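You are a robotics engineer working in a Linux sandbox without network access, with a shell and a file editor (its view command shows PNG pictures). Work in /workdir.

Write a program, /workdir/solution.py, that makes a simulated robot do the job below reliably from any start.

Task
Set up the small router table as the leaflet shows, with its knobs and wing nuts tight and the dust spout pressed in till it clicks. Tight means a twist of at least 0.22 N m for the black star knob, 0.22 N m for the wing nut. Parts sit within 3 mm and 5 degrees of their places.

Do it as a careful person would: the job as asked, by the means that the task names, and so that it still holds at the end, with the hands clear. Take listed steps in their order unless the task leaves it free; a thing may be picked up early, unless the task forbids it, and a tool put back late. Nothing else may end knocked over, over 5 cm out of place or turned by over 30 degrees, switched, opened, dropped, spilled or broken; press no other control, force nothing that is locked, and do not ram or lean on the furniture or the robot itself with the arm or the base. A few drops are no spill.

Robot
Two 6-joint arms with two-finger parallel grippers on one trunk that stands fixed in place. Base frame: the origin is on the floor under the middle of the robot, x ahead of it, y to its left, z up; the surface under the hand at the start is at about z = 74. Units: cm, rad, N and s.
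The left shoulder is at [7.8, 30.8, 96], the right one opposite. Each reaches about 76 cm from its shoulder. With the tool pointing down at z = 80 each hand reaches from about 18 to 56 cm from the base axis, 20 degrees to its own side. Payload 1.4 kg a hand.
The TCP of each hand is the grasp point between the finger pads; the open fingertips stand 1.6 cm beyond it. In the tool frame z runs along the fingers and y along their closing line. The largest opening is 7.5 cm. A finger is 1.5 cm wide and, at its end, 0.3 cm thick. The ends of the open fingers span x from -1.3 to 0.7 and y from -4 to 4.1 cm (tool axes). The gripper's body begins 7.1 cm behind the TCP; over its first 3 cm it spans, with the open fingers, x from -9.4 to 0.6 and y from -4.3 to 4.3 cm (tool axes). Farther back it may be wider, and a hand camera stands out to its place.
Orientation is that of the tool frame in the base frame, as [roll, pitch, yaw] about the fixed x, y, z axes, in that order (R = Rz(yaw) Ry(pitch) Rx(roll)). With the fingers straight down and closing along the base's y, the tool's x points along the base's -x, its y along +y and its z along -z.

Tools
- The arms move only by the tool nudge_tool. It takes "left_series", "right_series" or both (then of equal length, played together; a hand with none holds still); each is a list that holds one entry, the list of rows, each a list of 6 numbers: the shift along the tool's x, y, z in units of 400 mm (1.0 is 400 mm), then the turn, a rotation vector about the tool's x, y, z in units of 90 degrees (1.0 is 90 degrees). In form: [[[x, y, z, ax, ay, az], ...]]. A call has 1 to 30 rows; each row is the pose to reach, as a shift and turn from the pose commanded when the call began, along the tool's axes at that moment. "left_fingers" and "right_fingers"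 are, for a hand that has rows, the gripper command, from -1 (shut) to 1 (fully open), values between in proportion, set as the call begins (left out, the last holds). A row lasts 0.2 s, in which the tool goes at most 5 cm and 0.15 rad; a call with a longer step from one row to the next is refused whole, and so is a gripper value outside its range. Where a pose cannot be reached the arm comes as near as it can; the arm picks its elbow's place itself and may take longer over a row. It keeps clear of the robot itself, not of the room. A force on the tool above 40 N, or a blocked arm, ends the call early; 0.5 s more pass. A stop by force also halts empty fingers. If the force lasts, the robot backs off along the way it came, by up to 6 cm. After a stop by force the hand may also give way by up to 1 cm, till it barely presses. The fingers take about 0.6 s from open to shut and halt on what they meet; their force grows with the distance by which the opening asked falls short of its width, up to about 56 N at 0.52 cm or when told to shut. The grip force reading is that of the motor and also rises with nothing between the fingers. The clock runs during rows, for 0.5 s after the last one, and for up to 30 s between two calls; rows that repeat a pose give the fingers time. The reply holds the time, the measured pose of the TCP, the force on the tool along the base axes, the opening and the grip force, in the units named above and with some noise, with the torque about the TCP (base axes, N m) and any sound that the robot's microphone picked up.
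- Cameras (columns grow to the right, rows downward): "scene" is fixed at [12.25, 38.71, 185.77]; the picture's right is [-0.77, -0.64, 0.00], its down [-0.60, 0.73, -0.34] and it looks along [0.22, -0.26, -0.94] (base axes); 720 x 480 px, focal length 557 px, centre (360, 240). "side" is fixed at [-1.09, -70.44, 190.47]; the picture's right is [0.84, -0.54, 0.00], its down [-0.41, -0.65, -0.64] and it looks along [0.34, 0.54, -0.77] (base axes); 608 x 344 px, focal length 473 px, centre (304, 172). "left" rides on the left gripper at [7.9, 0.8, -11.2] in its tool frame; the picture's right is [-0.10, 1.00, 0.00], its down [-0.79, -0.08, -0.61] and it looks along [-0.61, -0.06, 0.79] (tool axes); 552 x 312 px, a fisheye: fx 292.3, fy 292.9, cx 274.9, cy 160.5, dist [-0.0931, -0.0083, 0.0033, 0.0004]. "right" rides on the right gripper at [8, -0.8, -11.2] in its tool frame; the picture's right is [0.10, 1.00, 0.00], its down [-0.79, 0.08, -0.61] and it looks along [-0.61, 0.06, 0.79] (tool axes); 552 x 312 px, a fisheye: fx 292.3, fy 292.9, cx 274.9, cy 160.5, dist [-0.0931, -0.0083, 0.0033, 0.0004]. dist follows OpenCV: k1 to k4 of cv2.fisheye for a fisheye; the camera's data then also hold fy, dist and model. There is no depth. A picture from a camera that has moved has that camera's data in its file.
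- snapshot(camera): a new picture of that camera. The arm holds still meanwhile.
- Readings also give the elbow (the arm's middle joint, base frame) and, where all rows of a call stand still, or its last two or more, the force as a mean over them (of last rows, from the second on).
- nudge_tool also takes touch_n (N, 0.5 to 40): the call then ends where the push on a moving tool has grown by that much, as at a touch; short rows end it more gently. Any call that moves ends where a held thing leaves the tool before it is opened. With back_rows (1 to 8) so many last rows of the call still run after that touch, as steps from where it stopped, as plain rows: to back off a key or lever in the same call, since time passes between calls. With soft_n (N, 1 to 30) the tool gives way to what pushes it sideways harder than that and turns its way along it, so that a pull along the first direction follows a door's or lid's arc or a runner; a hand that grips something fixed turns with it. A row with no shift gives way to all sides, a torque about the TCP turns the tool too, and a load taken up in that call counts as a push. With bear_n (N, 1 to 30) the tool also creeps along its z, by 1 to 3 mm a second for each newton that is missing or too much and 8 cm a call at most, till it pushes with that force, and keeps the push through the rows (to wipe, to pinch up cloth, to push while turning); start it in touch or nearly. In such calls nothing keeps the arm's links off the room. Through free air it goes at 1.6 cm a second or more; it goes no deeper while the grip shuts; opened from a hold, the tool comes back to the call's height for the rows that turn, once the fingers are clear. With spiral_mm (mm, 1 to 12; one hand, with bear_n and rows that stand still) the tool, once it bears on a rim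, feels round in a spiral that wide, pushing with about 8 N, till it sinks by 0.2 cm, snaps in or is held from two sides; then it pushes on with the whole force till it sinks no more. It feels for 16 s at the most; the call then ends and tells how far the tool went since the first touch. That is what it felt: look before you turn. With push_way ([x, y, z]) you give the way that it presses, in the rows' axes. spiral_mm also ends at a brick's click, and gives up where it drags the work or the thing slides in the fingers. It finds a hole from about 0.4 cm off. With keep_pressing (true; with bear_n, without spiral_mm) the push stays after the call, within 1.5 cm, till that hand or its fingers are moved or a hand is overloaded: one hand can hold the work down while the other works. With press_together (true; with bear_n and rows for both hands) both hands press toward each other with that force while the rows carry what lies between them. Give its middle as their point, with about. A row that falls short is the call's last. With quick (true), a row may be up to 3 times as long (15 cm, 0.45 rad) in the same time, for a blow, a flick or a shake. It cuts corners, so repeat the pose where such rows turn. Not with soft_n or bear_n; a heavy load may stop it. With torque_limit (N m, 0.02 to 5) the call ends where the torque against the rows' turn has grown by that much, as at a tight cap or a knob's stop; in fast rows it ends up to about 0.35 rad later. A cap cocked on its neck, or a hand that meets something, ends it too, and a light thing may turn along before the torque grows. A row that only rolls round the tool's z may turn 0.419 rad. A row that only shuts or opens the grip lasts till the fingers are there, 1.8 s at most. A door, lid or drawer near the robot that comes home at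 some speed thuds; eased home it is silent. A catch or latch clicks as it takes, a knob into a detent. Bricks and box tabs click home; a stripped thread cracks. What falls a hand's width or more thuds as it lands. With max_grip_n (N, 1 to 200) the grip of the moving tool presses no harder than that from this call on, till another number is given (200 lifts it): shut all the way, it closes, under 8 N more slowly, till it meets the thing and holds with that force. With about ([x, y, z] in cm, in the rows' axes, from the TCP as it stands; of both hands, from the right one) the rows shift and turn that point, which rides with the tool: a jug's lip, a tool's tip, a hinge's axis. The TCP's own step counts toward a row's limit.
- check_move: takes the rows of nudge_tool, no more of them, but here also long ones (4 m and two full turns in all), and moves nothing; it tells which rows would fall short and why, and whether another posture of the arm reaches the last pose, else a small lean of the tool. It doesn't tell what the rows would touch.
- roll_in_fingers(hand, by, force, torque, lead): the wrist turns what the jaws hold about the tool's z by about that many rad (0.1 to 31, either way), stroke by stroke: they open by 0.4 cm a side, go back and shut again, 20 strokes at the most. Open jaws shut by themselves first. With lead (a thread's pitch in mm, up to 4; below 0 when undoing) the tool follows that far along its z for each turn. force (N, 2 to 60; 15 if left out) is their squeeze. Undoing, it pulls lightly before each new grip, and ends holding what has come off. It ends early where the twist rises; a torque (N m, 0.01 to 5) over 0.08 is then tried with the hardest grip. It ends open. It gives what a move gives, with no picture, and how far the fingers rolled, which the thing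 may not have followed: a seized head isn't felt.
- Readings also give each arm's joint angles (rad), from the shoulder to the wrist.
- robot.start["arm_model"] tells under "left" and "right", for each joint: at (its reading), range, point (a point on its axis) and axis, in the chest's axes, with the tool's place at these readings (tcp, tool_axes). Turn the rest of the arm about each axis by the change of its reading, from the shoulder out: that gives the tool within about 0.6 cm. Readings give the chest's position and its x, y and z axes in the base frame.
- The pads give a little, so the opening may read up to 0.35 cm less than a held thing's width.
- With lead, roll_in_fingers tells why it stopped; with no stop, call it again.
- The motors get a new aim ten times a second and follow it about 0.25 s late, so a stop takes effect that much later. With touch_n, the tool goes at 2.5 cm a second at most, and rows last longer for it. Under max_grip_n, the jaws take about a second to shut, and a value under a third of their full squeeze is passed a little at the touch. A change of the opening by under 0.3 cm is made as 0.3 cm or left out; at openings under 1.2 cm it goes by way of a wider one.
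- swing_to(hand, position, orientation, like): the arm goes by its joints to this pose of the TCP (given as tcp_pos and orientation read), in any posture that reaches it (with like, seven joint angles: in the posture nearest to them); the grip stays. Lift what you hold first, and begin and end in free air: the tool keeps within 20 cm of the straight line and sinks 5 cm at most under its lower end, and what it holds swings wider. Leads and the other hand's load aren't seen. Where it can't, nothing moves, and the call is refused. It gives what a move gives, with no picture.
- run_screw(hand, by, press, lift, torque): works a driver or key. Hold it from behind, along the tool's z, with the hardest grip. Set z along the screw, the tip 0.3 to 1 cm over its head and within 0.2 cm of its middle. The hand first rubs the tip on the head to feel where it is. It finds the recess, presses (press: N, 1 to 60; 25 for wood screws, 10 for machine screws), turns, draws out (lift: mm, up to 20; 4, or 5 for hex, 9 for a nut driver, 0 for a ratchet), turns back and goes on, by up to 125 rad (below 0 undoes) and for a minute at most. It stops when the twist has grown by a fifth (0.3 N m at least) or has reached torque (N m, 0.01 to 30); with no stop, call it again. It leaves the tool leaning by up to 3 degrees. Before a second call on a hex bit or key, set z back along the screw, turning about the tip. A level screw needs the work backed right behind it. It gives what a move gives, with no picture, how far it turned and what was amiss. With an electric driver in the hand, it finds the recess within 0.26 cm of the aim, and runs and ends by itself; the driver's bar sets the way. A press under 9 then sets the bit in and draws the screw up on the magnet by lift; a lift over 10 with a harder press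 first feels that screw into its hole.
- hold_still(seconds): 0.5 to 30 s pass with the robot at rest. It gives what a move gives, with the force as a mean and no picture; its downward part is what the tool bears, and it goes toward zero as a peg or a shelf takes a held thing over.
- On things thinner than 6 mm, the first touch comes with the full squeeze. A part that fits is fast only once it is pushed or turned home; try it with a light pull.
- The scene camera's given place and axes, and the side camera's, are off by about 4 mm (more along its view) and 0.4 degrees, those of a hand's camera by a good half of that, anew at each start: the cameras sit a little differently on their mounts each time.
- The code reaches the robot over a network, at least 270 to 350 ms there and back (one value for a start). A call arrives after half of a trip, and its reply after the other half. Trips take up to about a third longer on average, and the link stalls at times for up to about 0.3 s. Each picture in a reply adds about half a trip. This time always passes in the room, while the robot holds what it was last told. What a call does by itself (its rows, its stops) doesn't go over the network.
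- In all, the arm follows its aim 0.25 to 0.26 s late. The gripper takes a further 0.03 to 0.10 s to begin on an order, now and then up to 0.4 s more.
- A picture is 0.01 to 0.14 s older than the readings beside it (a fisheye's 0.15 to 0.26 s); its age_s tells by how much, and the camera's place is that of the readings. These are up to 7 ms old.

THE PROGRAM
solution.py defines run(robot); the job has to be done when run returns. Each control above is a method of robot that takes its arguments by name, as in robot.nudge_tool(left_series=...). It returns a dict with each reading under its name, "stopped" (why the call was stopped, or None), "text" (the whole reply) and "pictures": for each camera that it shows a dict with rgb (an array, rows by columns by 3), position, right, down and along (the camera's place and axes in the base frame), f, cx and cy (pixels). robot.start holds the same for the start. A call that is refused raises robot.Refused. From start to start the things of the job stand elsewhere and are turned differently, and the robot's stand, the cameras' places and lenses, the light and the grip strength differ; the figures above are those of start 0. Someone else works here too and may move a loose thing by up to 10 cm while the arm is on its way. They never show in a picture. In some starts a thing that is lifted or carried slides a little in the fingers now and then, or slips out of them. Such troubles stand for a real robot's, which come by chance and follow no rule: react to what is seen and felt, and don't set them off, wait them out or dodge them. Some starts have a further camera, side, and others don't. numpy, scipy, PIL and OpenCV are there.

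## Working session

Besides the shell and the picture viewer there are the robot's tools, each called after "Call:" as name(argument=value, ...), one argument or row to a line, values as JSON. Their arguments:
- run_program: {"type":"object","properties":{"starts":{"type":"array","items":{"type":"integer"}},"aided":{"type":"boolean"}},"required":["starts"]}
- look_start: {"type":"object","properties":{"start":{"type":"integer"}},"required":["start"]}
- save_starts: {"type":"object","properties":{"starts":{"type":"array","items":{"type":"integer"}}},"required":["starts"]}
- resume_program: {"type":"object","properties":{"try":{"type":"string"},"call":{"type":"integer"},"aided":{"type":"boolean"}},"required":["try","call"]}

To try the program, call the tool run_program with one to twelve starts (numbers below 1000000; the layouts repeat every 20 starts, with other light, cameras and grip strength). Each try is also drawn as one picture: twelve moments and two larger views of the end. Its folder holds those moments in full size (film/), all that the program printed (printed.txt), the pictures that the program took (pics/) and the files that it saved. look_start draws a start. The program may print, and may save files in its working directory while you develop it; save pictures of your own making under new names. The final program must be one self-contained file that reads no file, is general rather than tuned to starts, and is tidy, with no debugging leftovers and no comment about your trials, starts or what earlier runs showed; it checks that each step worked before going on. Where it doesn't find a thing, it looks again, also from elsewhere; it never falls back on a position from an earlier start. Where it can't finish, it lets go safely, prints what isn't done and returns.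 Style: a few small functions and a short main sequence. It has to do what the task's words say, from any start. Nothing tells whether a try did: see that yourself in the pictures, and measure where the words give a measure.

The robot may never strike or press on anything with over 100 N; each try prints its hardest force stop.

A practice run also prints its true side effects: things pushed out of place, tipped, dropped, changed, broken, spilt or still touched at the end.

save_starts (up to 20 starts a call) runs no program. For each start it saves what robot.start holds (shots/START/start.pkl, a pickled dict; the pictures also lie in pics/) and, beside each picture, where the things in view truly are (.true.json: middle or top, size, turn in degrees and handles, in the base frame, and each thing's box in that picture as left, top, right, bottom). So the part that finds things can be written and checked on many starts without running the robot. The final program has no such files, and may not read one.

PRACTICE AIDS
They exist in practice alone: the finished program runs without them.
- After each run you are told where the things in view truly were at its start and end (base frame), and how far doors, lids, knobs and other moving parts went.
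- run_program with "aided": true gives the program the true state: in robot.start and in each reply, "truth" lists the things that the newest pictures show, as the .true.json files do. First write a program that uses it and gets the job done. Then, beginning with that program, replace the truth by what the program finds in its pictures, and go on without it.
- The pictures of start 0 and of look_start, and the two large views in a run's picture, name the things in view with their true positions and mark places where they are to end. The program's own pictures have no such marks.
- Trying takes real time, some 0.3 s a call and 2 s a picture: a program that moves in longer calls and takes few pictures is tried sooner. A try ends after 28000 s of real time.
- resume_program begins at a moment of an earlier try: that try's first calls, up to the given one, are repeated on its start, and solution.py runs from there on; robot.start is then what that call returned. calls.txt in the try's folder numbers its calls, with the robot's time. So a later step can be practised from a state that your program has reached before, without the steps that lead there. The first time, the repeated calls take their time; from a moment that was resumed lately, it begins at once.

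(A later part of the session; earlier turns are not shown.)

```bash
cd /workdir && grep -A32 "TROUBLE" runs/026_start0/log.txt | sed -n 13,30p; echo ------; grep -A32 "TROUBLE" runs/026_start2/log.txt | head -40
```

```text
    ~~~~^^^^^^^^^^^^^^^^^^^^^^^^^^^^^^^^^^^^^^^^^^^^^^^^^^^^^^^^^^^^^^^^^^^^^^^^^^^^^^^^^^^^^^^^^^^^^^^^^^^^^^^^^^^^^^
  File "solution.py", line 943, in note
    found = [thing for thing in find(view, names, area) if thing.score > SURE]
                                ~~~~^^^^^^^^^^^^^^^^^^^
  File "solution.py", line 746, in find
    for thing in sorted((c for name in set(names) for c in candidates(view, name, area)), key=lambda c: -c.score):
                 ~~~~~~^^^^^^^^^^^^^^^^^^^^^^^^^^^^^^^^^^^^^^^^^^^^^^^^^^^^^^^^^^^^^^^^^^^^^^^^^^^^^^^^^^^^^^^^^^
  File "solution.py", line 746, in <genexpr>
    for thing in sorted((c for name in set(names) for c in candidates(view, name, area)), key=lambda c: -c.score):
                                                           ~~~~~~~~~~^^^^^^^^^^^^^^^^^^
  File "solution.py", line 730, in candidates
    for n, (score, _, T) in enumerate(sorted(fits, key=merit)[:-5:-1] if view.k else ()):  # it may lean on something
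                                                                         ^^^^^^
ValueError: The truth value of an array with more than one element is ambiguous. Use a.any() or a.all()

[41 147]    follow left 5 miss [-1.76  0.32  0.21  1.25  3.94  0.97]
[44 150] route left [ 10.65  56.94 102.01] len 68.0 gap [4. 4.] 4.0
[45 156]    follow left 24 miss [ -1.75  -5.84  -3.36 -27.47   5.1    1.38]
------
[41 155] TROUBLE Traceback (most recent call last):
  File "solution.py", line 1502, in persist
    return step(shop)
  File "solution.py", line 1519, in get_ready
    take_stock(shop, dict(STEPS))
    ~~~~~~~~~~^^^^^^^^^^^^^^^^^^^
  File "solution.py", line 1046, in take_stock
    examine(shop, part)
    ~~~~~~~^^^^^^^^^^^^
  File "solution.py", line 1035, in examine
    arm = look_at(shop, point + 1.2 * (at(part.T, part.body.edges[::7, :3]) - point), 8 + size / 4, 16 + size / 3)
  File "solution.py", line 1024, in look_at
    note(shop, arm.look(), cv2.intersectConvexConvex(work_area(shop), ring(radius, *point[:2]).astype('f4'))[1][:, 0])
    ~~~~^^^^^^^^^^^^^^^^^^^^^^^^^^^^^^^^^^^^^^^^^^^^^^^^^^^^^^^^^^^^^^^^^^^^^^^^^^^^^^^^^^^^^^^^^^^^^^^^^^^^^^^^^^^^^^
  File "solution.py", line 943, in note
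    found = [thing for thing in find(view, names, area) if thing.score > SURE]
                                ~~~~^^^^^^^^^^^^^^^^^^^
  File "solution.py", line 746, in find
    for thing in sorted((c for name in set(names) for c in candidates(view, name, area)), key=lambda c: -c.score):
                 ~~~~~~^^^^^^^^^^^^^^^^^^^^^^^^^^^^^^^^^^^^^^^^^^^^^^^^^^^^^^^^^^^^^^^^^^^^^^^^^^^^^^^^^^^^^^^^^^
  File "solution.py", line 746, in <genexpr>
    for thing in sorted((c for name in set(names) for c in candidates(view, name, area)), key=lambda c: -c.score):
                                                           ~~~~~~~~~~^^^^^^^^^^^^^^^^^^
  File "solution.py", line 730, in candidates
    for n, (score, _, T) in enumerate(sorted(fits, key=merit)[:-5:-1] if view.k else ()):  # it may lean on something
                                                                         ^^^^^^
ValueError: The truth value of an array with more than one element is ambiguous. Use a.any() or a.all()

[44 160]    follow left 5 miss [  54.51    7.7    -0.69   33.39 -222.22    0.45]
[47 163] route left [ 10.66  56.95 101.99] len 82.0 gap [4. 4.] 2.9
[49 172]    follow left 29 miss [-1.14  1.89  0.21  9.94  7.14 -0.29]
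[50 172] table seen scene 0.95 [0.01 0.   0.03 0.   0.   0.  ]
[50 172]    noted washer [51.58 10.38 74.4 ] 0.87 [0.87 1.  ] [ 1.79 -0.23 -0.01] tilt 0.0/0 yaw 0.0/-52.0
--
[88 365] TROUBLE Traceback (most recent call last):
  File "solution.py", line 1502, in persist
    return step(shop)
  File "solution.py", line 1519, in get_ready
    take_stock(shop, dict(STEPS))
    ~~~~~~~~~~^^^^^^^^^^^^^^^^^^^
```

```bash
cd /workdir && cat src/a_geo.py src/b_body.py src/c_cam.py
```

```text
"""Sets up the small router table. Units are cm, rad and N; a pose is a 4 x 4 matrix."""
from collections import Counter
from contextlib import suppress
from functools import cached_property

import cv2
import numpy as np
from numpy import pi
from numpy.linalg import inv, norm
from scipy.linalg import block_diag
from scipy.ndimage import binary_fill_holes
from scipy.optimize import least_squares
from scipy.spatial import ConvexHull
from scipy.spatial.transform import Rotation

BENCH, TOP = 74.0, 82.2  # heights of the bench and of the router table's top
X, Y, Z = np.eye(3)


# ---------------------------------------------------------------- poses

def shift(x=0, y=0, z=0):
    T = np.tile(np.eye(4), np.broadcast(x, y, z).shape + (1, 1))
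    T[..., 0, 3], T[..., 1, 3], T[..., 2, 3] = x, y, z
    return T


def turn(axis, angle=1.0):
    v = np.asarray(angle, float)[..., None] * axis
    T = np.tile(np.eye(4), v.shape[:-1] + (1, 1))
    T[..., :3, :3] = Rotation.from_rotvec(v.reshape(-1, 3)).as_matrix().reshape(v.shape + (3,))
    return T


def pose(position, rotation):
    T = shift(*position)
    T[:3, :3] = rotation.as_matrix()
    return T


def at(T, points):
    return np.asarray(points, float) @ T[..., :3, :3].swapaxes(-1, -2) + (T[..., None, :3, 3] if T.ndim > 2 else T[:3, 3])


def moved(T, step):
    """T shifted by step[:3] and turned about its own origin by step[3:]."""
    return shift(*(T[:3, 3] + step[:3])) @ turn(step[3:]) @ shift(*-T[:3, 3]) @ T


def between(A, B):
    return np.r_[B[:3, 3] - A[:3, 3], Rotation.from_matrix(B[:3, :3] @ A[:3, :3].T).as_rotvec()]


def level(T, like):
    """T with the height and the slant of another pose."""
    R = T[:3, :3] @ like[:3, :3].T
    U = turn(Z, np.arctan2(R[1, 0] - R[0, 1], R[0, 0] + R[1, 1])) @ like
    U[:2, 3] = T[:2, 3]
    return U


def slid(T, ray, rise):
    """T moved along a line of sight, so that it rises by so much."""
    return shift(*ray * rise / ray[2]) @ T


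def combinations(*ranges):
    return [grid.ravel() for grid in np.meshgrid(*ranges)]


def unit(v):
    return v / (norm(v, axis=-1, keepdims=True) + 1e-12)


def ring(r, x=0, y=0, n=20):
    a = np.arange(n) * 2 * pi / n
    return np.c_[x + r * np.cos(a), y + r * np.sin(a)]


def oblong(x0, x1, y0, y1):
    return np.array([[x0, y0], [x1, y0], [x1, y1], [x0, y1]], float)


def inside(outline, points):
    """How far the points lie within a convex outline on the bench."""
    sides = ConvexHull(outline).equations
    return -(points[..., :2] @ sides[:, :2].T + sides[:, 2]).max(-1)


DOWN = turn(Y, pi)


# ---------------------------------------------------------------- shapes

class Body:
    """A shape: its edges (place, tangent, the normals of both faces, rounded or not), the patches that bear
    its colour, and its convex solids, by their planes and by their corners."""

    def __init__(self, step, bevel=0):
        self.step, self.bevel, self.edges, self.patches, self.solids, self.corners = step, bevel, np.zeros((0, 13)), [], [], []

    def edge(self, a, b, n1, n2, T, rounded=False):
        n = max(1, round(norm(b - a) / self.step))
        places = at(T, a + (b - a) * ((np.arange(n) + .5) / n)[:, None] - self.bevel * (n1 + n2) * (n1 @ n2 < .5))
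        rest = np.r_[(np.array([unit(b - a), n1, n2]) @ T[:3, :3].T).ravel(), rounded]
        self.edges = np.vstack([self.edges, np.c_[places, np.tile(rest, (n, 1))]])

    def solid(self, points):
        self.solids.append(np.unique(ConvexHull(points).equations.round(5), axis=0))
        self.corners.append(np.array(points, float))
        return self

    def prism(self, outline, z0, z1, T=np.eye(4)):
        A = np.c_[outline, np.zeros(len(outline))]
        B = np.roll(A, -1, 0)
        normals = unit(np.cross(B - A, Z))
        for a, b, n, before in zip(A, B, normals, np.roll(normals, 1, 0)):
            self.edge(a + Z * z1, b + Z * z1, Z, n, T)
            self.edge(a + Z * z0, b + Z * z0, -Z, n, T)
            self.edge(a + Z * z0, a + Z * z1, n, before, T, n @ before > .8)
        self.patches.append(at(T, np.vstack([A + Z * z0, A + Z * z1])))
        return self.solid(self.patches[-1])

    def mark(self, outline, z, T=np.eye(4)):
        A = np.c_[outline, np.full(len(outline), z)]
        for a, b in zip(A, np.roll(A, -1, 0)):
            self.edge(a, b, Z, Z, T)
        self.patches.append(at(T, A))
        return self

    def joined(self, other, T, edges):
        """This shape together with another one at pose T, with or without its edges."""
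        both, E = Body(self.step), other.edges[:None if edges else 0]
        turned = (E[:, 3:12].reshape(-1, 3) @ T[:3, :3].T).reshape(-1, 9)
        both.edges = np.vstack([self.edges, np.c_[at(T, E[:, :3]), turned, E[:, 12]]])
        both.patches, both.solids = self.patches, self.solids + [planes @ inv(T) for planes in other.solids]
        both.corners = self.corners + [at(T, corners) for corners in other.corners]
        return both

    def resting(self, T, ground=BENCH):
        """The pose T, raised or lowered onto the ground."""
        return shift(z=ground - self.floor(T)) @ T

    def floor(self, T):
        return at(T, np.vstack(self.corners))[..., 2].min(-1)

    def middle(self, T):
        points = np.vstack(self.patches)
        return T[..., :3, :3] @ (points.min(0) + points.max(0)) / 2 + T[..., :3, 3]

    def size(self):
        return norm(np.ptp(np.vstack(self.patches), axis=0))

    def gaps(self, points, radii):
        """How far these balls are from the shape, up to 4 cm."""
        gaps = np.full(len(points), 4.)
        for planes, corners in zip(self.solids, self.corners):
            near = np.flatnonzero(norm(points - corners.mean(0), axis=1) < norm(np.ptp(corners, axis=0)) / 2 + radii + 4)
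            gaps[near] = np.minimum(gaps[near], (points[near] @ planes[:, :3].T + planes[:, 3]).max(1) - radii[near])
        return gaps

    def hides(self, eye, points, slack):
        """Which points lie in or behind the shape, shrunk by slack, as seen from eye."""
        hidden = np.zeros(len(points), bool)
        for planes in self.solids:
            rate = (points - eye) @ planes[:, :3].T + 1e-9
            t = -(planes[:, :3] @ eye + planes[:, 3] + slack) / rate
            hidden |= np.where(rate < 0, t, 0).max(1) < np.where(rate > 0, t, 1).min(1).clip(None, 1)
        return hidden


def table_shape():
    body = Body(.5).mark(oblong(-16, 16, -11, 11), 0).mark(ring(2.57, 0, .4, 40), 0).mark(ring(1.25, 0, .4), 0)
    body.solid([(x, y, z) for x in (-16, 16) for y in (-11, 11) for z in (-8.2, 0)])
    for side in (-1, 1):
        body.mark(ring(.38, -12.5, -3.2 + 1.4 * side, 12), 0)
        body.prism(ring(.4, 11 * side, 7.15, 12), 0, 2.7).prism(ring(.27, 3.5 * side, -7.68, 12), 0, 3)
    return body


def fence_shape():
    body = Body(.5).prism(oblong(-15, 15, -3.3, 4.7), 0, 1.2).prism(oblong(-15, 15, -4.7, -3.3), 0, 4.8)
    body.prism(oblong(-3, 3, -3.3, 2.7), 1.2, 3.6).mark(ring(1.48, 0, -.1), 3.6)
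    for side in (-1, 1):
        body.mark(ring(.4, 11 * side, 1.9, 12), 1.2).mark(ring(.28, 2.5 * side, -4, 12), 4.8)
    return body


def board_shape(outline, y):
    return Body(.4, .03).prism(np.array(outline), 0, 1.2).mark(ring(.34, -3.5, y, 12), 1.2).mark(ring(.34, 3.5, y, 12), 1.2)


def knob_shape():
    body = Body(.3).prism(ring(1, n=36) * (1.95 - .18 * np.cos(np.arange(36) * pi / 3))[:, None], 1.32, 2.34)
    body.solids[0][:, 3] += .2  # the hull would hide the hollows between the lobes
    return body.prism(ring(.97), 0, 1.32)


def nut_shape():
    wing = np.array([[.6, .2], [1.25, .53], [1.8, 1.4], [1.8, 1.9], [1.33, 2.17], [.6, 1]])
    body = Body(.2).prism(ring(.62, n=12), 0, .95)
    return body.prism(wing, -.08, .08, turn(X, pi / 2)).prism(wing, -.08, .08, turn(Z, pi) @ turn(X, pi / 2))


def guard_shape():
    shield = np.vstack([[[3.5, .6], [-3.5, .6]], ring(1.3, -2.2, -.7, 16)[8:13], np.roll(ring(1.3, 2.2, -.7, 16), -1, 0)[11:]])
    body = Body(.3, .02).prism(oblong(-3.5, 3.5, .6, 2), 1.2, 3.6).prism(shield, 1.25, 1.5)
    return body.prism(ring(.24, -2.5, 1.3, 12), 0, 1.2).prism(ring(.24, 2.5, 1.3, 12), 0, 1.2)


def block_shape():
    body = Body(.3, .03).prism(oblong(-1.4, 1.4, -2.4, 2.4), 1.2, 3.6)
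    return body.prism(ring(.32, 0, -1.4, 12), 0, 1.2).prism(ring(.32, 0, 1.4, 12), 0, 1.2)


def spout_shape():
    body = Body(.3).prism(ring(1.45), 0, 1.2).prism(ring(2), 1.2, 1.6).prism(ring(1.7), 1.6, 5.2)
    return body.mark(ring(1.5), 5.2).mark(ring(1.25), 0, turn(X, pi))


def leaflet_shape():
    body = Body(1).mark(oblong(-21, 21, 0, 30.6), 0, shift(0, -9.6, 9) @ turn(X, pi / 3))
    for *ends, foot in ((-22.3, 22.3, 7.5), (-22.3, -21, 0), (21, 22.3, 0)):
        body.solid([(x, y, z) for x in ends for y, z in ((-9.6, foot), (10, foot), (5.7, 35.5), (-9.6, 9))])
    return body


SHAPES = dict(
    leaflet=leaflet_shape(),
    trunk=Body(9).prism(oblong(-20, 17.5, -45, 45), 78, 87).prism(ring(8, 6, 30, 8), 87, 99).prism(ring(8, 6, -30, 8), 87, 99),
    stud=Body(.5).prism(ring(.3), 0, 1.3), stores=Body(9).prism(oblong(10, 90, 0, 30), 0, 14),
    rack=Body(.5).prism(oblong(-8.4, 8.4, -3.4, 3.4), 0, 1.2),
    table=table_shape(), fence=fence_shape(), knob=knob_shape(), nut=nut_shape(), guard=guard_shape(), block=block_shape(),
    riser=board_shape(oblong(-5.5, 5.5, -1.8, 1.8), 0),
    featherboard=board_shape([[-5.5, -2.8], [5.5, -2.8], [5.5, .4], [4.2, 2.8], [-5.2, 2.8], [-4, .4], [-5.5, .4]], -1.2),
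    washer=Body(.3, .025).prism(ring(1.2, n=28), 0, .8).mark(ring(.44, n=12), .8),
    spout=spout_shape())


# ---------------------------------------------------------------- pictures

class View:
    """A picture, its lens and the camera's pose T (right, down, along)."""

    def __init__(self, picture):
        axes = np.array([picture['right'], picture['down'], picture['along']]).T
        self.T = pose(picture['position'], Rotation.from_matrix(axes))
        self.f = np.array([picture['f'], picture.get('fy', picture['f'])])
        self.c, self.k = np.array([picture['cx'], picture['cy']]), picture.get('dist')
        self.rgb = cv2.GaussianBlur(picture['rgb'].astype('f4'), (0, 0), .7)
        v, u = np.indices(self.rgb.shape[:2])
        self.free = (np.hypot(u - self.c[0], v - self.c[1]) < .92 * self.f[0]) | (self.k is None)

    def bend(self, a):
        return a * np.polyval([*self.k[::-1], 1], a * a)

    def pixel(self, points):
        v = (points - self.T[:3, 3]) @ self.T[:3, :3]
        r = norm(v[..., :2], axis=-1, keepdims=True) + 1e-9
        a = np.arctan2(r, v[..., 2:]).clip(0, 1.5)
        return v[..., :2] / r * (np.tan(a) if self.k is None else self.bend(a)) * self.f + self.c

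    def shows(self, points):
        return sample(self.free.astype('u1'), self.pixel(points), cv2.INTER_NEAREST) > 0

    def blank(self, body, T, margin=1):
        """Leaves a body's picture out of the view."""
        mask = np.zeros(self.free.shape, 'u1')
        for corners in body.corners:
            outline = at(T, np.linspace(corners[:, None], corners, 5).reshape(-1, 3))
            outline = outline[(outline - self.T[:3, 3]) @ self.T[:3, 2] > 1]
            if len(outline):
                cv2.fillConvexPoly(mask, cv2.convexHull(self.pixel(outline).astype('i4')), 1)
        self.free = self.free & (cv2.dilate(mask, np.ones((2 * margin + 1,) * 2)) == 0)

    @cached_property
    def distances(self):
        """For each of eight directions, how far each pixel is from an edge across that direction."""
        roots = cv2.GaussianBlur(np.sqrt(self.rgb + 8), (0, 0), .7) * 100
        right, down = (cv2.Sobel(roots, -1, *way).astype('i2') for way in ((1, 0), (0, 1)))
        edges, strongest = cv2.Canny(right, down, 50, 90, L2gradient=True) > 0, np.hypot(right, down).argmax(2)[..., None]
        angle = np.arctan2(*(np.take_along_axis(slope, strongest, 2)[..., 0] for slope in (down, right)))
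        edges = edges & self.free & (abs(np.sin(angle - np.arange(8)[:, None, None] * pi / 8)) < .35)
        return np.array([cv2.distanceTransform(1 - layer.astype('u1'), cv2.DIST_L2, 3) for layer in edges])

    def edges(self, body, T, others):
        """The body's edges that can be seen here, past the other (body, pose) pairs."""
        eye, E = at(inv(T), self.T[:3, 3]), body.edges
        sight = unit(eye - E[:, :3])
        low, high = np.sort([(E[:, 6:9] * sight).sum(1), (E[:, 9:12] * sight).sum(1)], 0)
        E = E[np.where(E[:, 12], (low < 0) & (high > 0), (high > .12) & ((low < 0) | (low > .12)))]
        E = E[self.shows(at(T, E[:, :3])) & ~body.hides(eye, E[:, :3], .04 + body.bevel)]
        for other, U in others:
            E = E[~other.hides(at(inv(U), self.T[:3, 3]), at(inv(U) @ T, E[:, :3]), -.12)]
        return E

    def across(self, E, T):
        """The edges' places, their pixels and the directions across them in the picture."""
        points = at(T, E[:, :3])
        uv = self.pixel(points)
        along = self.pixel(points + .01 * E[:, 3:6] @ T[:3, :3].T) - uv
        return points, uv, unit(along[:, ::-1] * [1, -1])


def sample(image, uv, how=cv2.INTER_LINEAR):
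    flat = uv.reshape(-1, 2).astype('f4')
    padded = np.resize(flat, (len(flat) // 999 + 1, 999, 2))
    out = cv2.remap(image, padded, None, how).reshape(-1, *image.shape[2:])
    return out[:len(flat)].reshape(uv.shape[:-1] + image.shape[2:])


def edge_offsets(view, uv, across, reach):
    """How many pixels across each predicted edge the nearest real one lies, and how clear that is."""
    t = np.arange(-round(5 * reach) - 3, round(5 * reach) + 4) / 2
    line = sample(view.rgb, uv[:, None] + t[:, None] * across[:, None])
    slope = norm(line[:, 2:] - line[:, :-2], axis=2)
    a, b, c, t = slope[:, :-2], slope[:, 1:-1], slope[:, 2:], t[2:-2]
    peak = np.arange(len(uv)), (np.sqrt(b) * (b >= a) * (b > c) * np.exp(-.5 * (t / reach) ** 2)).argmax(1)
    a, b, c = a[peak], b[peak], c[peak]
    fraction = ((a - c) / np.minimum(a - 2 * b + c, -1e-6)).clip(-1, 1) / 4
    faint = np.minimum(5 + .08 * line.mean((1, 2)), 12)
    return t[peak[1]] + fraction, (b / faint - .35).clip(0, 1) * (b >= a) * (b > c)


def refine(view, body, T, trust, others=(), prior=None, reaches=(4, 3, 2, 1.5, 1, 1)):
    """Fits the body's edges to the picture; they may seem swollen by a blur. Gives the pose, the share of edges met
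    and the fit's information."""
    prior, known = T if prior is None else prior, block_diag(trust, 1 / .03 ** 2)
    for reach in reaches:
        E = view.edges(body, T, others)
        if len(E) < 8:
            return T, 0, trust
        points, uv, across = view.across(E, T)
        offset, clear = edge_offsets(view, uv, across, reach)
        A = np.stack([((view.pixel(points + .01 * e) - uv) * across).sum(1) / .01 for e in (X, Y, Z)], 1)
        outward = (points - body.middle(T)) / body.size() * 2
        A, step = np.c_[A, np.cross(points - T[:3, 3], A), (A * outward).sum(1)], np.zeros(7)
        for _ in range(4):
            weighted = A.T * clear / (1 + (2 * (offset - A @ step) / reach) ** 2) ** 2 * min(1, 60 / len(E))
            step = np.linalg.solve(weighted @ A + known, weighted @ offset - known @ np.r_[between(prior, T), 0])
        T = moved(T, step[:6])
    return T, (clear * (abs(offset - A @ step) < .8)).mean(), inv(inv(weighted @ A + known)[:6, :6])


def within(*spread):
    """The information of a pose that is known to within these shifts and turns."""
    return np.diag(1 / np.square(spread))


def guesses(view, body, T, trust, others):
    """Poses near T at which the body's edges lie close to edges in the picture, each the best of a random search."""
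    rng, E = np.random.default_rng(0), view.edges(body, T, others)
    E, spread = E[::len(E) // 150 + 1], np.linalg.cholesky(inv(trust))
    points, uv, across = view.across(E, T)
    ways = np.round(np.arctan2(*across.T[::-1]) * 8 / pi).astype(int) % 8
    while True:
        best = np.zeros((1, 6))
        for scale, kept in zip((1, .5, .3, .18, .1, .06), (30, 20, 10, 5, 3, 1)):
            draws = np.vstack([best, rng.choice(best, 600) + scale * rng.normal(size=(600, 6))])
            steps = draws @ spread.T
            pixels = view.pixel(at(shift(*(T[:3, 3] + steps[:, :3]).T) @ turn(steps[:, 3:]), points - T[:3, 3]))
            reach = 1 + scale * np.median(norm(pixels - uv, axis=2)) / norm(draws, axis=1).mean()
            u, v = np.moveaxis(pixels.round().clip(0, np.array(view.free.shape[::-1]) - 1).astype(int), 2, 0)
            scores = (1 / (1 + (view.distances[ways, v, u] / reach) ** 2)).mean(1) - .003 * (draws ** 2).sum(1)
            best = draws[scores.argsort()[-kept:]]
        yield moved(T, spread @ best[0])


def locate(view, body, T, trust, loosely, others=(), prior=None):
    """Fits the body's edges from T on; where few are met, it is sought farther off, with looser trust."""
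    fits, search = [refine(view, body, T, trust, others, prior)], guesses(view, body, T, loosely, others)
    while len(fits) < 5 and 0 < fits[0][1] and fits[-1][1] < .8:
        fits.append(refine(view, body, next(search), loosely, others, T, (3, 2, 1.5, 1, 1)))
    return max(fits, key=lambda fit: fit[1] + .1 * (fit is fits[0]))
```

```bash
cd /workdir && cat src/d_kin.py src/e_arm.py src/f_kinds.py src/g_find.py
```

```text
# ---------------------------------------------------------------- the arms

UPPER, FORE, KINK, WRIST = 26.4, 25.22, .2404, 7.39
TOOL = shift(4.4, 0, 16.63)
LOW, HIGH = np.array([-2.5, -1.5, .25, -1.53, -1.53, -2.05]), np.array([2.5, 2.05, 3.05, 1.53, 1.53, 2.05])
PLAY = np.array([1.5, 1.5, .7, 2, 2.2, 1.2]) / 1000


def links(q):
    """The frames of the shoulder, the elbow, the wrist and the hand, from the arm's foot."""
    q = np.moveaxis(q, -1, 0)
    shoulder = turn(Z, q[0]) @ shift(2, 0, 0) @ turn(Y, q[1])
    elbow = shoulder @ shift(z=UPPER) @ turn(Y, q[2] - KINK)
    wrist = elbow @ shift(z=FORE) @ turn(Y, q[3] + KINK)
    return shoulder, elbow, wrist, wrist @ shift(z=WRIST) @ turn(X, q[4]) @ turn(Z, q[5]) @ TOOL


def joints(T):
    """The joint angles that put the hand at T; beyond its reach the elbow's angle falls below KINK."""
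    x, y, z = np.moveaxis((T @ inv(TOOL))[..., :3, 3], -1, 0)
    R = np.moveaxis(turn(Z, -np.arctan2(y, x)) @ T, (-2, -1), (0, 1))
    pitch = np.arctan2(R[0, 2], R[2, 2]) % (2 * pi)
    r, z = np.hypot(x, y) - 2 - WRIST * np.sin(pitch), z - WRIST * np.cos(pitch)
    cos = (r * r + z * z - UPPER ** 2 - FORE ** 2) / (2 * UPPER * FORE)
    bend = np.arccos(cos.clip(-1, 1))
    shoulder = np.arctan2(r, z) - np.arctan2(FORE * np.sin(bend), UPPER + FORE * np.cos(bend))
    elbow = bend + KINK - (cos - 1).clip(0)
    return np.stack([np.arctan2(y, x), shoulder, elbow, pitch - shoulder - elbow,
                     -np.arcsin(R[1, 2].clip(-1, 1)), np.arctan2(R[1, 0], R[1, 1])], -1)


def gripper(width):
    """The fingers at this opening and the gripper's body, in the hand's frame."""
    sections = [(1.6, -1.2, .3), (-1, -2.3, .7), (-5, -6, 2.3), (-7.1, -9.4, 2.3)]  # z, back edge, thickness
    body = Body(1).solid([(x, y, z) for x in (-9.4, .9) for y in (-4.3, 4.3) for z in (-7.1, -10)])
    for side in (-1, 1):
        for pair in zip(sections, sections[1:]):
            body.solid([(x, side * (width / 2 + y), z) for z, back, thick in pair for x in (back, .75) for y in (0, thick)])
    return body


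def gripper_balls(width):
    """Balls (x, y, z, radius) that fill the fingers, the gripper's body, its camera and the wrist."""
    rows = [(1.45, -1.2, .15), (.6, -1.6, .22), (-.7, -2.2, .35), (-2.2, -3.5, .6), (-4, -5.4, .95), (-6, -8.6, 1.15)]
    fingers = [(x, side * (width / 2 + r), z, r) for z, back, r in rows for x in np.linspace(back + r, .7 - r, 3) for side in (-1, 1)]
    body = [(x, y, -9, 2.2) for x in (-7.8, -4.4, -1) for y in (-2.7, 0, 2.7)]
    return np.array(fingers + body + [(-4.4, 0, -13, 4.2), (-4.4, 0, -19, 4.2), (3.5, 0, -14, 2), (8, 0, -11.5, 1.7)])


class Trouble(Exception):
    """Something that keeps a step from being done as planned."""


class Arm:
    """An arm and what is known of its errors: six joint offsets, the foot's shift and tilt, the camera's mount."""
    STIFFNESS = np.array([80, 80, 80, 10, 10, 10]) * 100  # N cm per rad

    def __init__(self, robot, name):
        self.robot, self.name, start = robot, name, robot.start
        self.foot = shift(*np.add(start['chest position'], [*start['arm_model'][name]['point'][0][:2], 0]))
        self.error = np.r_[.005, .01, .005, np.zeros(7), -.012, np.zeros(7)]
        self.known = within(.012, .01, .015, .05, .035, .04, 1.5, .8, .35, .004, .007, .001, *[.25] * 3, *[.004] * 3)
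        self.read(start)
        self.mount = inv(self.foot @ links(self.q)[3]) @ View(start['pictures'][name]).T
        self.aim, self.load, self.held, self.spurned = self.q, np.zeros(6), None, []
        self.field = self.view(start, np.eye(4), 7.5)

    def read(self, reply):
        T = pose(reply[self.name + '_tcp_pos'], Rotation.from_euler('xyz', reply[self.name + '_orientation']))
        self.q, self.width, self.reply = joints(inv(self.foot) @ T), reply[self.name + '_width'], reply

    def angles(self):
        return self.q - PLAY * np.tanh((self.aim - self.q) / .004)

    def base(self):
        return moved(self.foot, self.error[6:12])

    def hand(self):
        """Where the hand truly is."""
        return self.base() @ links(self.angles() + self.error[:6])[3]

    def camera(self, error=None):
        error = self.error if error is None else error
        return moved(self.foot, error[6:12]) @ links(self.angles() + error[:6])[3] @ moved(self.mount, error[12:])

    def doubt(self, T):
        """How far off, as a covariance, the camera may see a thing at T."""
        steps = [between(T, self.camera() @ inv(self.camera(self.error + change)) @ T) for change in np.linalg.cholesky(inv(self.known)).T]
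        return np.transpose(steps) @ steps

    def solve(self, T):
        return joints(inv(self.base()) @ T) - self.error[:6]

    def distance(self, points):
        return norm(points[..., :2] - self.base()[:2, 3], axis=-1)

    def bearing(self, point):
        return np.arctan2(*(point - self.foot[:3, 3])[1::-1])

    def dislike(self, q):
        """A cost for postures like those in which something went wrong."""
        return sum(2 * np.exp(-3 * ((q - other) ** 2).sum(-1)) for other in self.spurned)

    def view(self, reply, hand, width):
        """The picture from the hand's camera, with its true pose and with the gripper masked out."""
        view = View(reply['pictures'][self.name])
        view.T, view.free[-70:, 150:-130] = hand @ moved(self.mount, self.error[12:]), False
        view.blank(gripper(width), hand, 3)
        return view

    def look(self):
        return self.view(self.robot.snapshot(camera=self.name), self.hand(), self.width)

    def learn(self, view, seen, trust, T, doubt):
        """Updates the errors from a thing that the view puts at seen, and that is at T within doubt."""
        weight = np.linalg.cholesky(inv(inv(trust) + inv(within(*np.hypot(doubt, [.08] * 3 + [.003] * 3))))).T
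        prior, sight = np.linalg.cholesky(self.known).T, inv(view.T) @ seen
        fit = least_squares(lambda error: np.r_[prior @ (error - self.error), weight @ between(T, self.camera(error) @ sight)],
                            self.error, x_scale=np.diag(self.known) ** -.5)
        log('learn', self.name, round(fit.cost, 1), between(T, seen) * [10, 10, 10, 1e3, 1e3, 1e3])  #dev
        if fit.cost < 12:
            self.error, self.known = fit.x, fit.jac.T @ fit.jac
        view.T = self.camera()
        return view.T @ sight

    def settle(self):
        """Makes the measured pose the commanded one."""
        T, self.aim = self.foot @ links(self.q)[3], self.q
        with suppress(self.robot.Refused):
            self.read(self.robot.swing_to(hand=self.name, position=T[:3, 3].tolist(),
                                          orientation=Rotation.from_matrix(T[:3, :3]).as_euler('xyz').tolist()))

    def send(self, aims, opening=None, **options):
        """Commands these joint angles, a row each."""
        aims = np.vstack([self.aim, np.clip(aims, LOW, HIGH)])
        hands = links(aims)[3]
        counts = [int(max(norm(d[:3]) / 4.4, norm(d[3:]) / .13, abs(change).max() / .13)) + 1
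                  for d, change in zip(map(between, hands, hands[1:]), np.diff(aims, axis=0))]
        aims = np.vstack([np.linspace(a, b, n + 1)[1:] for a, b, n in zip(aims, aims[1:], counts)])
        if opening is not None:
            options[self.name + '_fingers'] = min(opening / 3.75 - 1, 1)
        for part in np.array_split(aims, (len(aims) + 29) // 30):
            rows = [(between(np.eye(4), T) / np.repeat([40, pi / 2], 3)).tolist() for T in inv(links(self.aim)[3]) @ links(part)[3]]
            try:
                self.read(self.robot.nudge_tool(**{self.name + '_series': [rows]}, **options))
            except self.robot.Refused as refusal:
                raise Trouble(str(refusal))
            self.aim, reply = part[-1], self.reply
            record(self)  #dev
            if reply['stopped'] or any('out of reach' in key for key in reply):
                log('STOP', {k: v for k, v in reply.items() if k != 'text' and isinstance(v, str)}, rd(self))  #dev
                self.settle()
                raise Trouble(f'the {self.name} arm was stopped')

    def jacobian(self, q):
        hands = links(q + np.vstack([np.zeros(6), 1e-5 * np.eye(6)]))[3]
        return np.array([between(hands[0], T) for T in hands[1:]]).T / 1e-5

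    def follow(self, path, push=0, rest=1, **options):
        """Takes the joints along a path, leading them by their friction and by their give under a load."""
        last, way, aims = self.angles(), np.zeros(6), []
        for q in path:
            moving = abs(q - last) > .001
            way, last = np.where(moving, np.sign(q - last), way), np.where(moving, q, last)
            out = links(q)[2][:2, 3] @ [np.cos(q[0]), np.sin(q[0])] - 24
            up, down = np.array([[6, 17 + .5 * out, 15, 24, 16, 16], [6, 22 + .8 * out, 21, 23, 16, 16]]) / 1000 + PLAY
            give = (self.load + push) @ self.jacobian(q) / self.STIFFNESS
            aims.append(q + (up - down) / 2 + way * (up + down) / 2 + give)
        self.send(aims + aims[-1:] * rest, **options)
        log('   follow', self.name, len(path), 'miss', between(self.base() @ links(path[-1] + self.error[:6])[3], self.hand()) * [10, 10, 10, 1e3, 1e3, 1e3])  #dev

    def line(self, T, speed=3, **options):
        """Moves the hand straight to T, at about so many cm a row."""
        start = self.hand()
        step = between(start, T)
        shares = eased(max(norm(step[:3]), 30 * norm(step[3:])) / speed)
        self.follow(self.solve(np.array([moved(start, step * share) for share in shares])), **options)

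    def relax(self):
        self.follow([self.angles()])

    def grip(self, opening):
        try:
            self.send([self.aim] * 2, opening)
        except Trouble:  # the arm sprang back as the fingers let go
            self.send([self.aim] * 2, opening)


def eased(rows):
    t = np.linspace(0, 1, int(1.5 * rows) + 3)[1:]
    return t * t * (3 - 2 * t)


# ---------------------------------------------------------------- the things of the job

class Kind:
    """A kind of thing: its colour, its turns that change nothing, the ways it can lie (the usual ones first),
    where to grip it, how far it slides home, and how far the tool may lean for that."""

    def __init__(self, colour, symmetry, rests=((X, 0),), usual=1, grips=(), travel=0, lean=.8, weight=0):
        self.colour, self.spins = np.array(colour), turn(Z, np.arange(symmetry) * 2 * pi / symmetry)
        self.rests, self.usual = [turn(*rest) for rest in rests], usual
        self.grips, self.travel, self.lean, self.weight = grips, travel, lean, weight

    def lying(self, rest, step):
        """The poses in which it lies in this way, turned in steps of this angle."""
        return turn(Z, np.arange(0, 6.28 / (len(self.spins) if abs(rest[2, 2]) > .999 else 1), step)) @ rest


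# A colour is log(red / green), log(blue / green) and log(green), less the bench's, then how far each may stray.
# A grip is its middle (x, y, z), the direction in which the fingers close, its width and how poor it is.
WHITE, BLACK = (.23, .16, .8, .13, .15, .5), (.22, .18, -.6, .12, .15, .65)
KINDS = dict(
    table=Kind(WHITE, 1), leaflet=Kind((.25, .05, .7, .16, .25, .55), 1), rack=Kind((.45, -.1, .05, .18, .22, .4), 2),
    stud=Kind(WHITE, 24, grips=[(0, 0, .6, X, .6, 0)]),
    fence=Kind((.29, -.1, .55, .13, .2, .65), 1, travel=2.7, weight=2.5,
               grips=[(0, -.8, 2.5, X, 6, 0), (0, -4, 4.45, Y, 1.4, .6), *((x, -4, 3.3, Y, 1.4, 1.5) for x in (-5, 5))]),
    washer=Kind(WHITE, 24, grips=[(0, 0, .4, X, 2.4, 0)], travel=1.5),
    knob=Kind(BLACK, 6, [(X, 0), (X, pi), (X, 1)], grips=[(0, 0, 1.8, X, 3.6, 0)], travel=.7, lean=.3),
    spout=Kind(BLACK, 24, [(Y, 0), (Y, 1.65), (Y, pi)], 2, [(0, 0, 3.2, Y, 3.4, 0)], travel=1.2, lean=.2),
    riser=Kind((.46, -.15, .45, .16, .22, .45), 2, grips=[(0, 0, .6, Y, 3.6, 0)], travel=3),
    featherboard=Kind((.42, -.9, .5, .25, .6, .6), 1, grips=[(0, 0, .6, Y, 5.6, 0)], travel=1.8),
    nut=Kind((.23, .13, .1, .13, .2, 1.4), 2, [(X, 0), (X, pi / 2), (X, 1.99)], 3, travel=.5, lean=.3,
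             grips=[(0, 0, 1.6, X, 3.6, 0), (0, 0, .85, Z, 1.7, 1.5)]),
    guard=Kind((.72, -.55, .05, .3, .75, .7), 1, [(X, .37), (X, 0), (X, -pi / 2), (X, 2.46)], travel=1.2,
               grips=[(x, 1.3, 2.7, Y, 1.4, abs(x) / 9) for x in (-2.2, 0, 2.2)]),
    block=Kind((1, .08, -.3, .45, .22, .7), 2, [(Y, 0), (Y, pi / 2), (Y, .8), (Y, pi), (X, pi / 2)], 3, travel=1.2,
               grips=[(0, 0, 2.5, X, 2.8, 0), (0, 0, 2.5, Y, 4.8, .1)]))

FENCE = shift(0, 5.25, 0)
STEPS = [('fence', FENCE), ('washer', shift(11, 7.15, 1.2)), ('washer', shift(-11, 7.15, 1.2)),
         ('knob', shift(11, 7.15, 2)), ('knob', shift(-11, 7.15, 2)), ('spout', FENCE @ shift(0, -.1, 2.4)),
         ('riser', shift(0, -7.68, 0)), ('featherboard', shift(0, -6.48, 1.2)),
         ('nut', shift(3.5, -7.68, 2.4)), ('nut', shift(-3.5, -7.68, 2.4)),
         ('guard', FENCE @ shift(0, -5.3, 3.6)), ('block', shift(-12.5, -3.2, -1.2))]
THREADS = dict(knob=.125, nut=.09)  # their pitches
STUDS = np.array([(3.5, -7.68, 1.4), (-3.5, -7.68, 1.4), (11, 7.15, 1.3), (-11, 7.15, 1.3)])


class Thing:
    """Something on the bench or, with T in the hand's frame, in a hand. The score tells how clearly it was seen."""

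    def __init__(self, name, T, score=1):
        self.name, self.T, self.score, self.body, self.kind = name, T, score, SHAPES[name], KINDS.get(name)

    def middle(self):
        return self.body.middle(self.T)

    def ground(self):
        return TOP if self.body.floor(self.T) > TOP - 1 else BENCH

    def gaps(self, points, radii=0):
        flat = at(inv(self.T), points.reshape(-1, 3))
        return self.body.gaps(flat, np.broadcast_to(radii, points.shape[:-1]).ravel()).reshape(points.shape[:-1])


class Shop:
    """The arms, the steps still to do and all that is known to be about."""

    def __init__(self, robot):
        self.robot, self.arms, self.steps = robot, [Arm(robot, 'left'), Arm(robot, 'right')], list(STEPS)
        self.things, self.table, self.bench, self.cameras = [Thing('trunk', np.eye(4))], None, None, {}

    def others(self, *these):
        return [thing for thing in self.things if thing not in these]

    def named(self, *names):
        return [thing for thing in self.things if thing.name in names]

    def loose(self):
        return self.named(*dict(STEPS))

    def lacking(self):
        wanted = Counter(['rack'] + [name for name, _ in self.steps])
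        return list((wanted - Counter(thing.name for thing in self.things)).elements())

    def nearest(self, point):
        return min(self.arms, key=lambda arm: arm.distance(point))

    def cover(self, thing):
        """What may hide the thing in a picture."""
        held = [(arm.held.body, arm.hand() @ arm.held.T) for arm in self.arms if arm.held and arm.held is not thing]
        return held + [(other.body, other.T) for other in self.others(thing) if other.kind]


# ---------------------------------------------------------------- finding things

LYING, ASTRAY = within(.5, .5, .15, .02, .02, .07), within(.6, .6, .4, .1, .1, .12)  # how well a part's pose is known


def tints(view):
    """Each pixel's colour against the bench's, and where the bench shows."""
    logs = np.log(view.rgb + 8) @ np.array([[1, 0, 0], [-1, -1, 1], [0, 1, 0]], 'f4')
    green = view.free & (logs[..., 0] < -.08) & (logs[..., 1] < -.05)
    logs -= np.median(logs[green], 0) if green.any() else 0
    logs[logs[..., 2] < -1.35] = BLACK[:3]
    return logs, green


def plane(low, high, z, cell):
    return np.dstack(np.meshgrid(*(np.arange(a, b, cell) for a, b in zip(low, high)), z))


def bench_outline(view):
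    points = plane((10, -70), (90, 110), BENCH, .5)
    green = sample(tints(view)[1].astype('u1'), view.pixel(points), cv2.INTER_NEAREST)
    return cv2.convexHull(points[cv2.morphologyEx(green, cv2.MORPH_OPEN, np.ones((9, 9))) > 0][:, :2].astype('f4'))[:, 0]


def outline_match(window, eye, body, T, cell):
    """How well the body's outline, as seen from eye, fits a window on the plane through its middle. Gives score and pose."""
    middle, mask = body.middle(T), np.zeros((52, 52), 'u1')
    for patch in body.patches:
        rays = at(T, patch) - eye
        points = eye + rays * (middle[2] - eye[2]) / rays[:, 2:] - middle
        cv2.fillConvexPoly(mask, cv2.convexHull(((points[:, :2] / cell + 26) * 8).clip(-9e3, 9e3).astype('i4')), 1, cv2.LINE_8, 3)
    rim = cv2.dilate(mask, np.ones((7, 7))) - mask
    (fill, seen), (spill, around) = ([cv2.matchTemplate(layer, m.astype('f4'), cv2.TM_CCORR) / (m.sum() + 1) for layer in window]
                                     for m in (mask, rim))
    scores = fill / np.maximum(seen, .75) * (1 - spill / np.maximum(around, .75) - .5 * (.75 - around).clip(0))
    _, score, _, corner = cv2.minMaxLoc(scores)
    return score, shift(*(np.array(corner) - len(scores) // 2) * cell) @ T


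def rough_fits(view, body, window, ray, poses, cell):
    """The best of these poses for the blot at the end of a ray, and the best the other way round: scores, shares and poses."""
    eye, middles = view.T[:3, 3], body.middle(poses)
    poses = shift(*(eye + ray * (middles[:, 2:] - eye[2]) / ray[2] - middles).T) @ poses
    matches = [outline_match(window, eye, body, T, cell) for T in poses]
    best, reaches = np.argsort([-score for score, _ in matches])[:4], np.geomspace(max(3, 1.3 * cell * view.f[0] / norm(ray)), 1, 5)
    for half in {0, len(poses) // 2}:
        fits = [(score, *refine(view, body, T, LYING, reaches=reaches)[1::-1])
                for score, T in (matches[k] for k in (best + half) % len(poses)) if score > .25]
        yield from sorted(fits, key=merit)[-1:]


def merit(fit):
    return fit[0] * (.3 + .7 * fit[1])


def candidates(view, name, area):
    """Things of this kind that the view may show in an area of the bench: found by colour and outline, fitted by their edges."""
    body, kind, found = SHAPES[name], KINDS[name], []
    like = view.free / (1 + (((tints(view)[0] - kind.colour[:3]) / kind.colour[3:]) ** 2).sum(-1) ** 3)
    rests, cell = [body.resting(kind.lying(rest, pi / 18)) for rest in kind.rests], body.size() / 36
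    points = plane(area.min(0) - 39 * cell - 2, area.max(0) + 39 * cell + 2, body.middle(rests[0][0])[2], cell)
    layers = [sample(layer.astype('f4'), pixels) for pixels in [view.pixel(points)] for layer in (like, view.free)]
    soft = cv2.GaussianBlur(layers[0] * (inside(area, points) > -1.5), (0, 0), 7)
    for row, column in np.argwhere((soft == cv2.dilate(soft, np.ones((15, 15)))) & (soft > .1)):
        window = [layer[row - 38:row + 38, column - 38:column + 38] for layer in layers]
        window[0] = np.maximum(window[0], binary_fill_holes(window[0] > .5) * window[1])
        fits = [(score * (1 if rest < kind.usual else .8), share, T) for rest, poses in enumerate(rests)
                for score, share, T in rough_fits(view, body, window, points[row, column] - view.T[:3, 3], poses, cell)]
        for n, (score, _, T) in enumerate(sorted(fits, key=merit)[:-5:-1] if view.k else ()):  # it may lean on something
            if not n or score > .45 and max(fits, key=merit)[1] < .55:
                fits.append((score, *locate(view, body, T, LYING, ASTRAY)[1::-1]))
        found += [Thing(name, fit[2], merit(fit)) for fit in sorted(fits, key=merit)[-1:]]
        if fits: found[-1].dev = max(fits, key=merit)[:2]  #dev
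    return found


def covers(view, thing, other):
    eye = view.T[:3, 3]
    return thing.body.hides(at(inv(thing.T), eye), at(inv(thing.T), [eye + 2 * (other.middle() - eye)]), 0)[0]


def find(view, names, area):
    """The things of these names (one name for each) that the view shows."""
    found, names = [], list(names)
    for thing in sorted((c for name in set(names) for c in candidates(view, name, area)), key=lambda c: -c.score):
        rivals = [other for other in found if other.name != 'rack' or thing.score < .4]
        if thing.score > .25 and thing.name in names and not any(covers(view, thing, o) or covers(view, o, thing) for o in rivals):
            names.remove(thing.name)
            found.append(thing)
    return found
```

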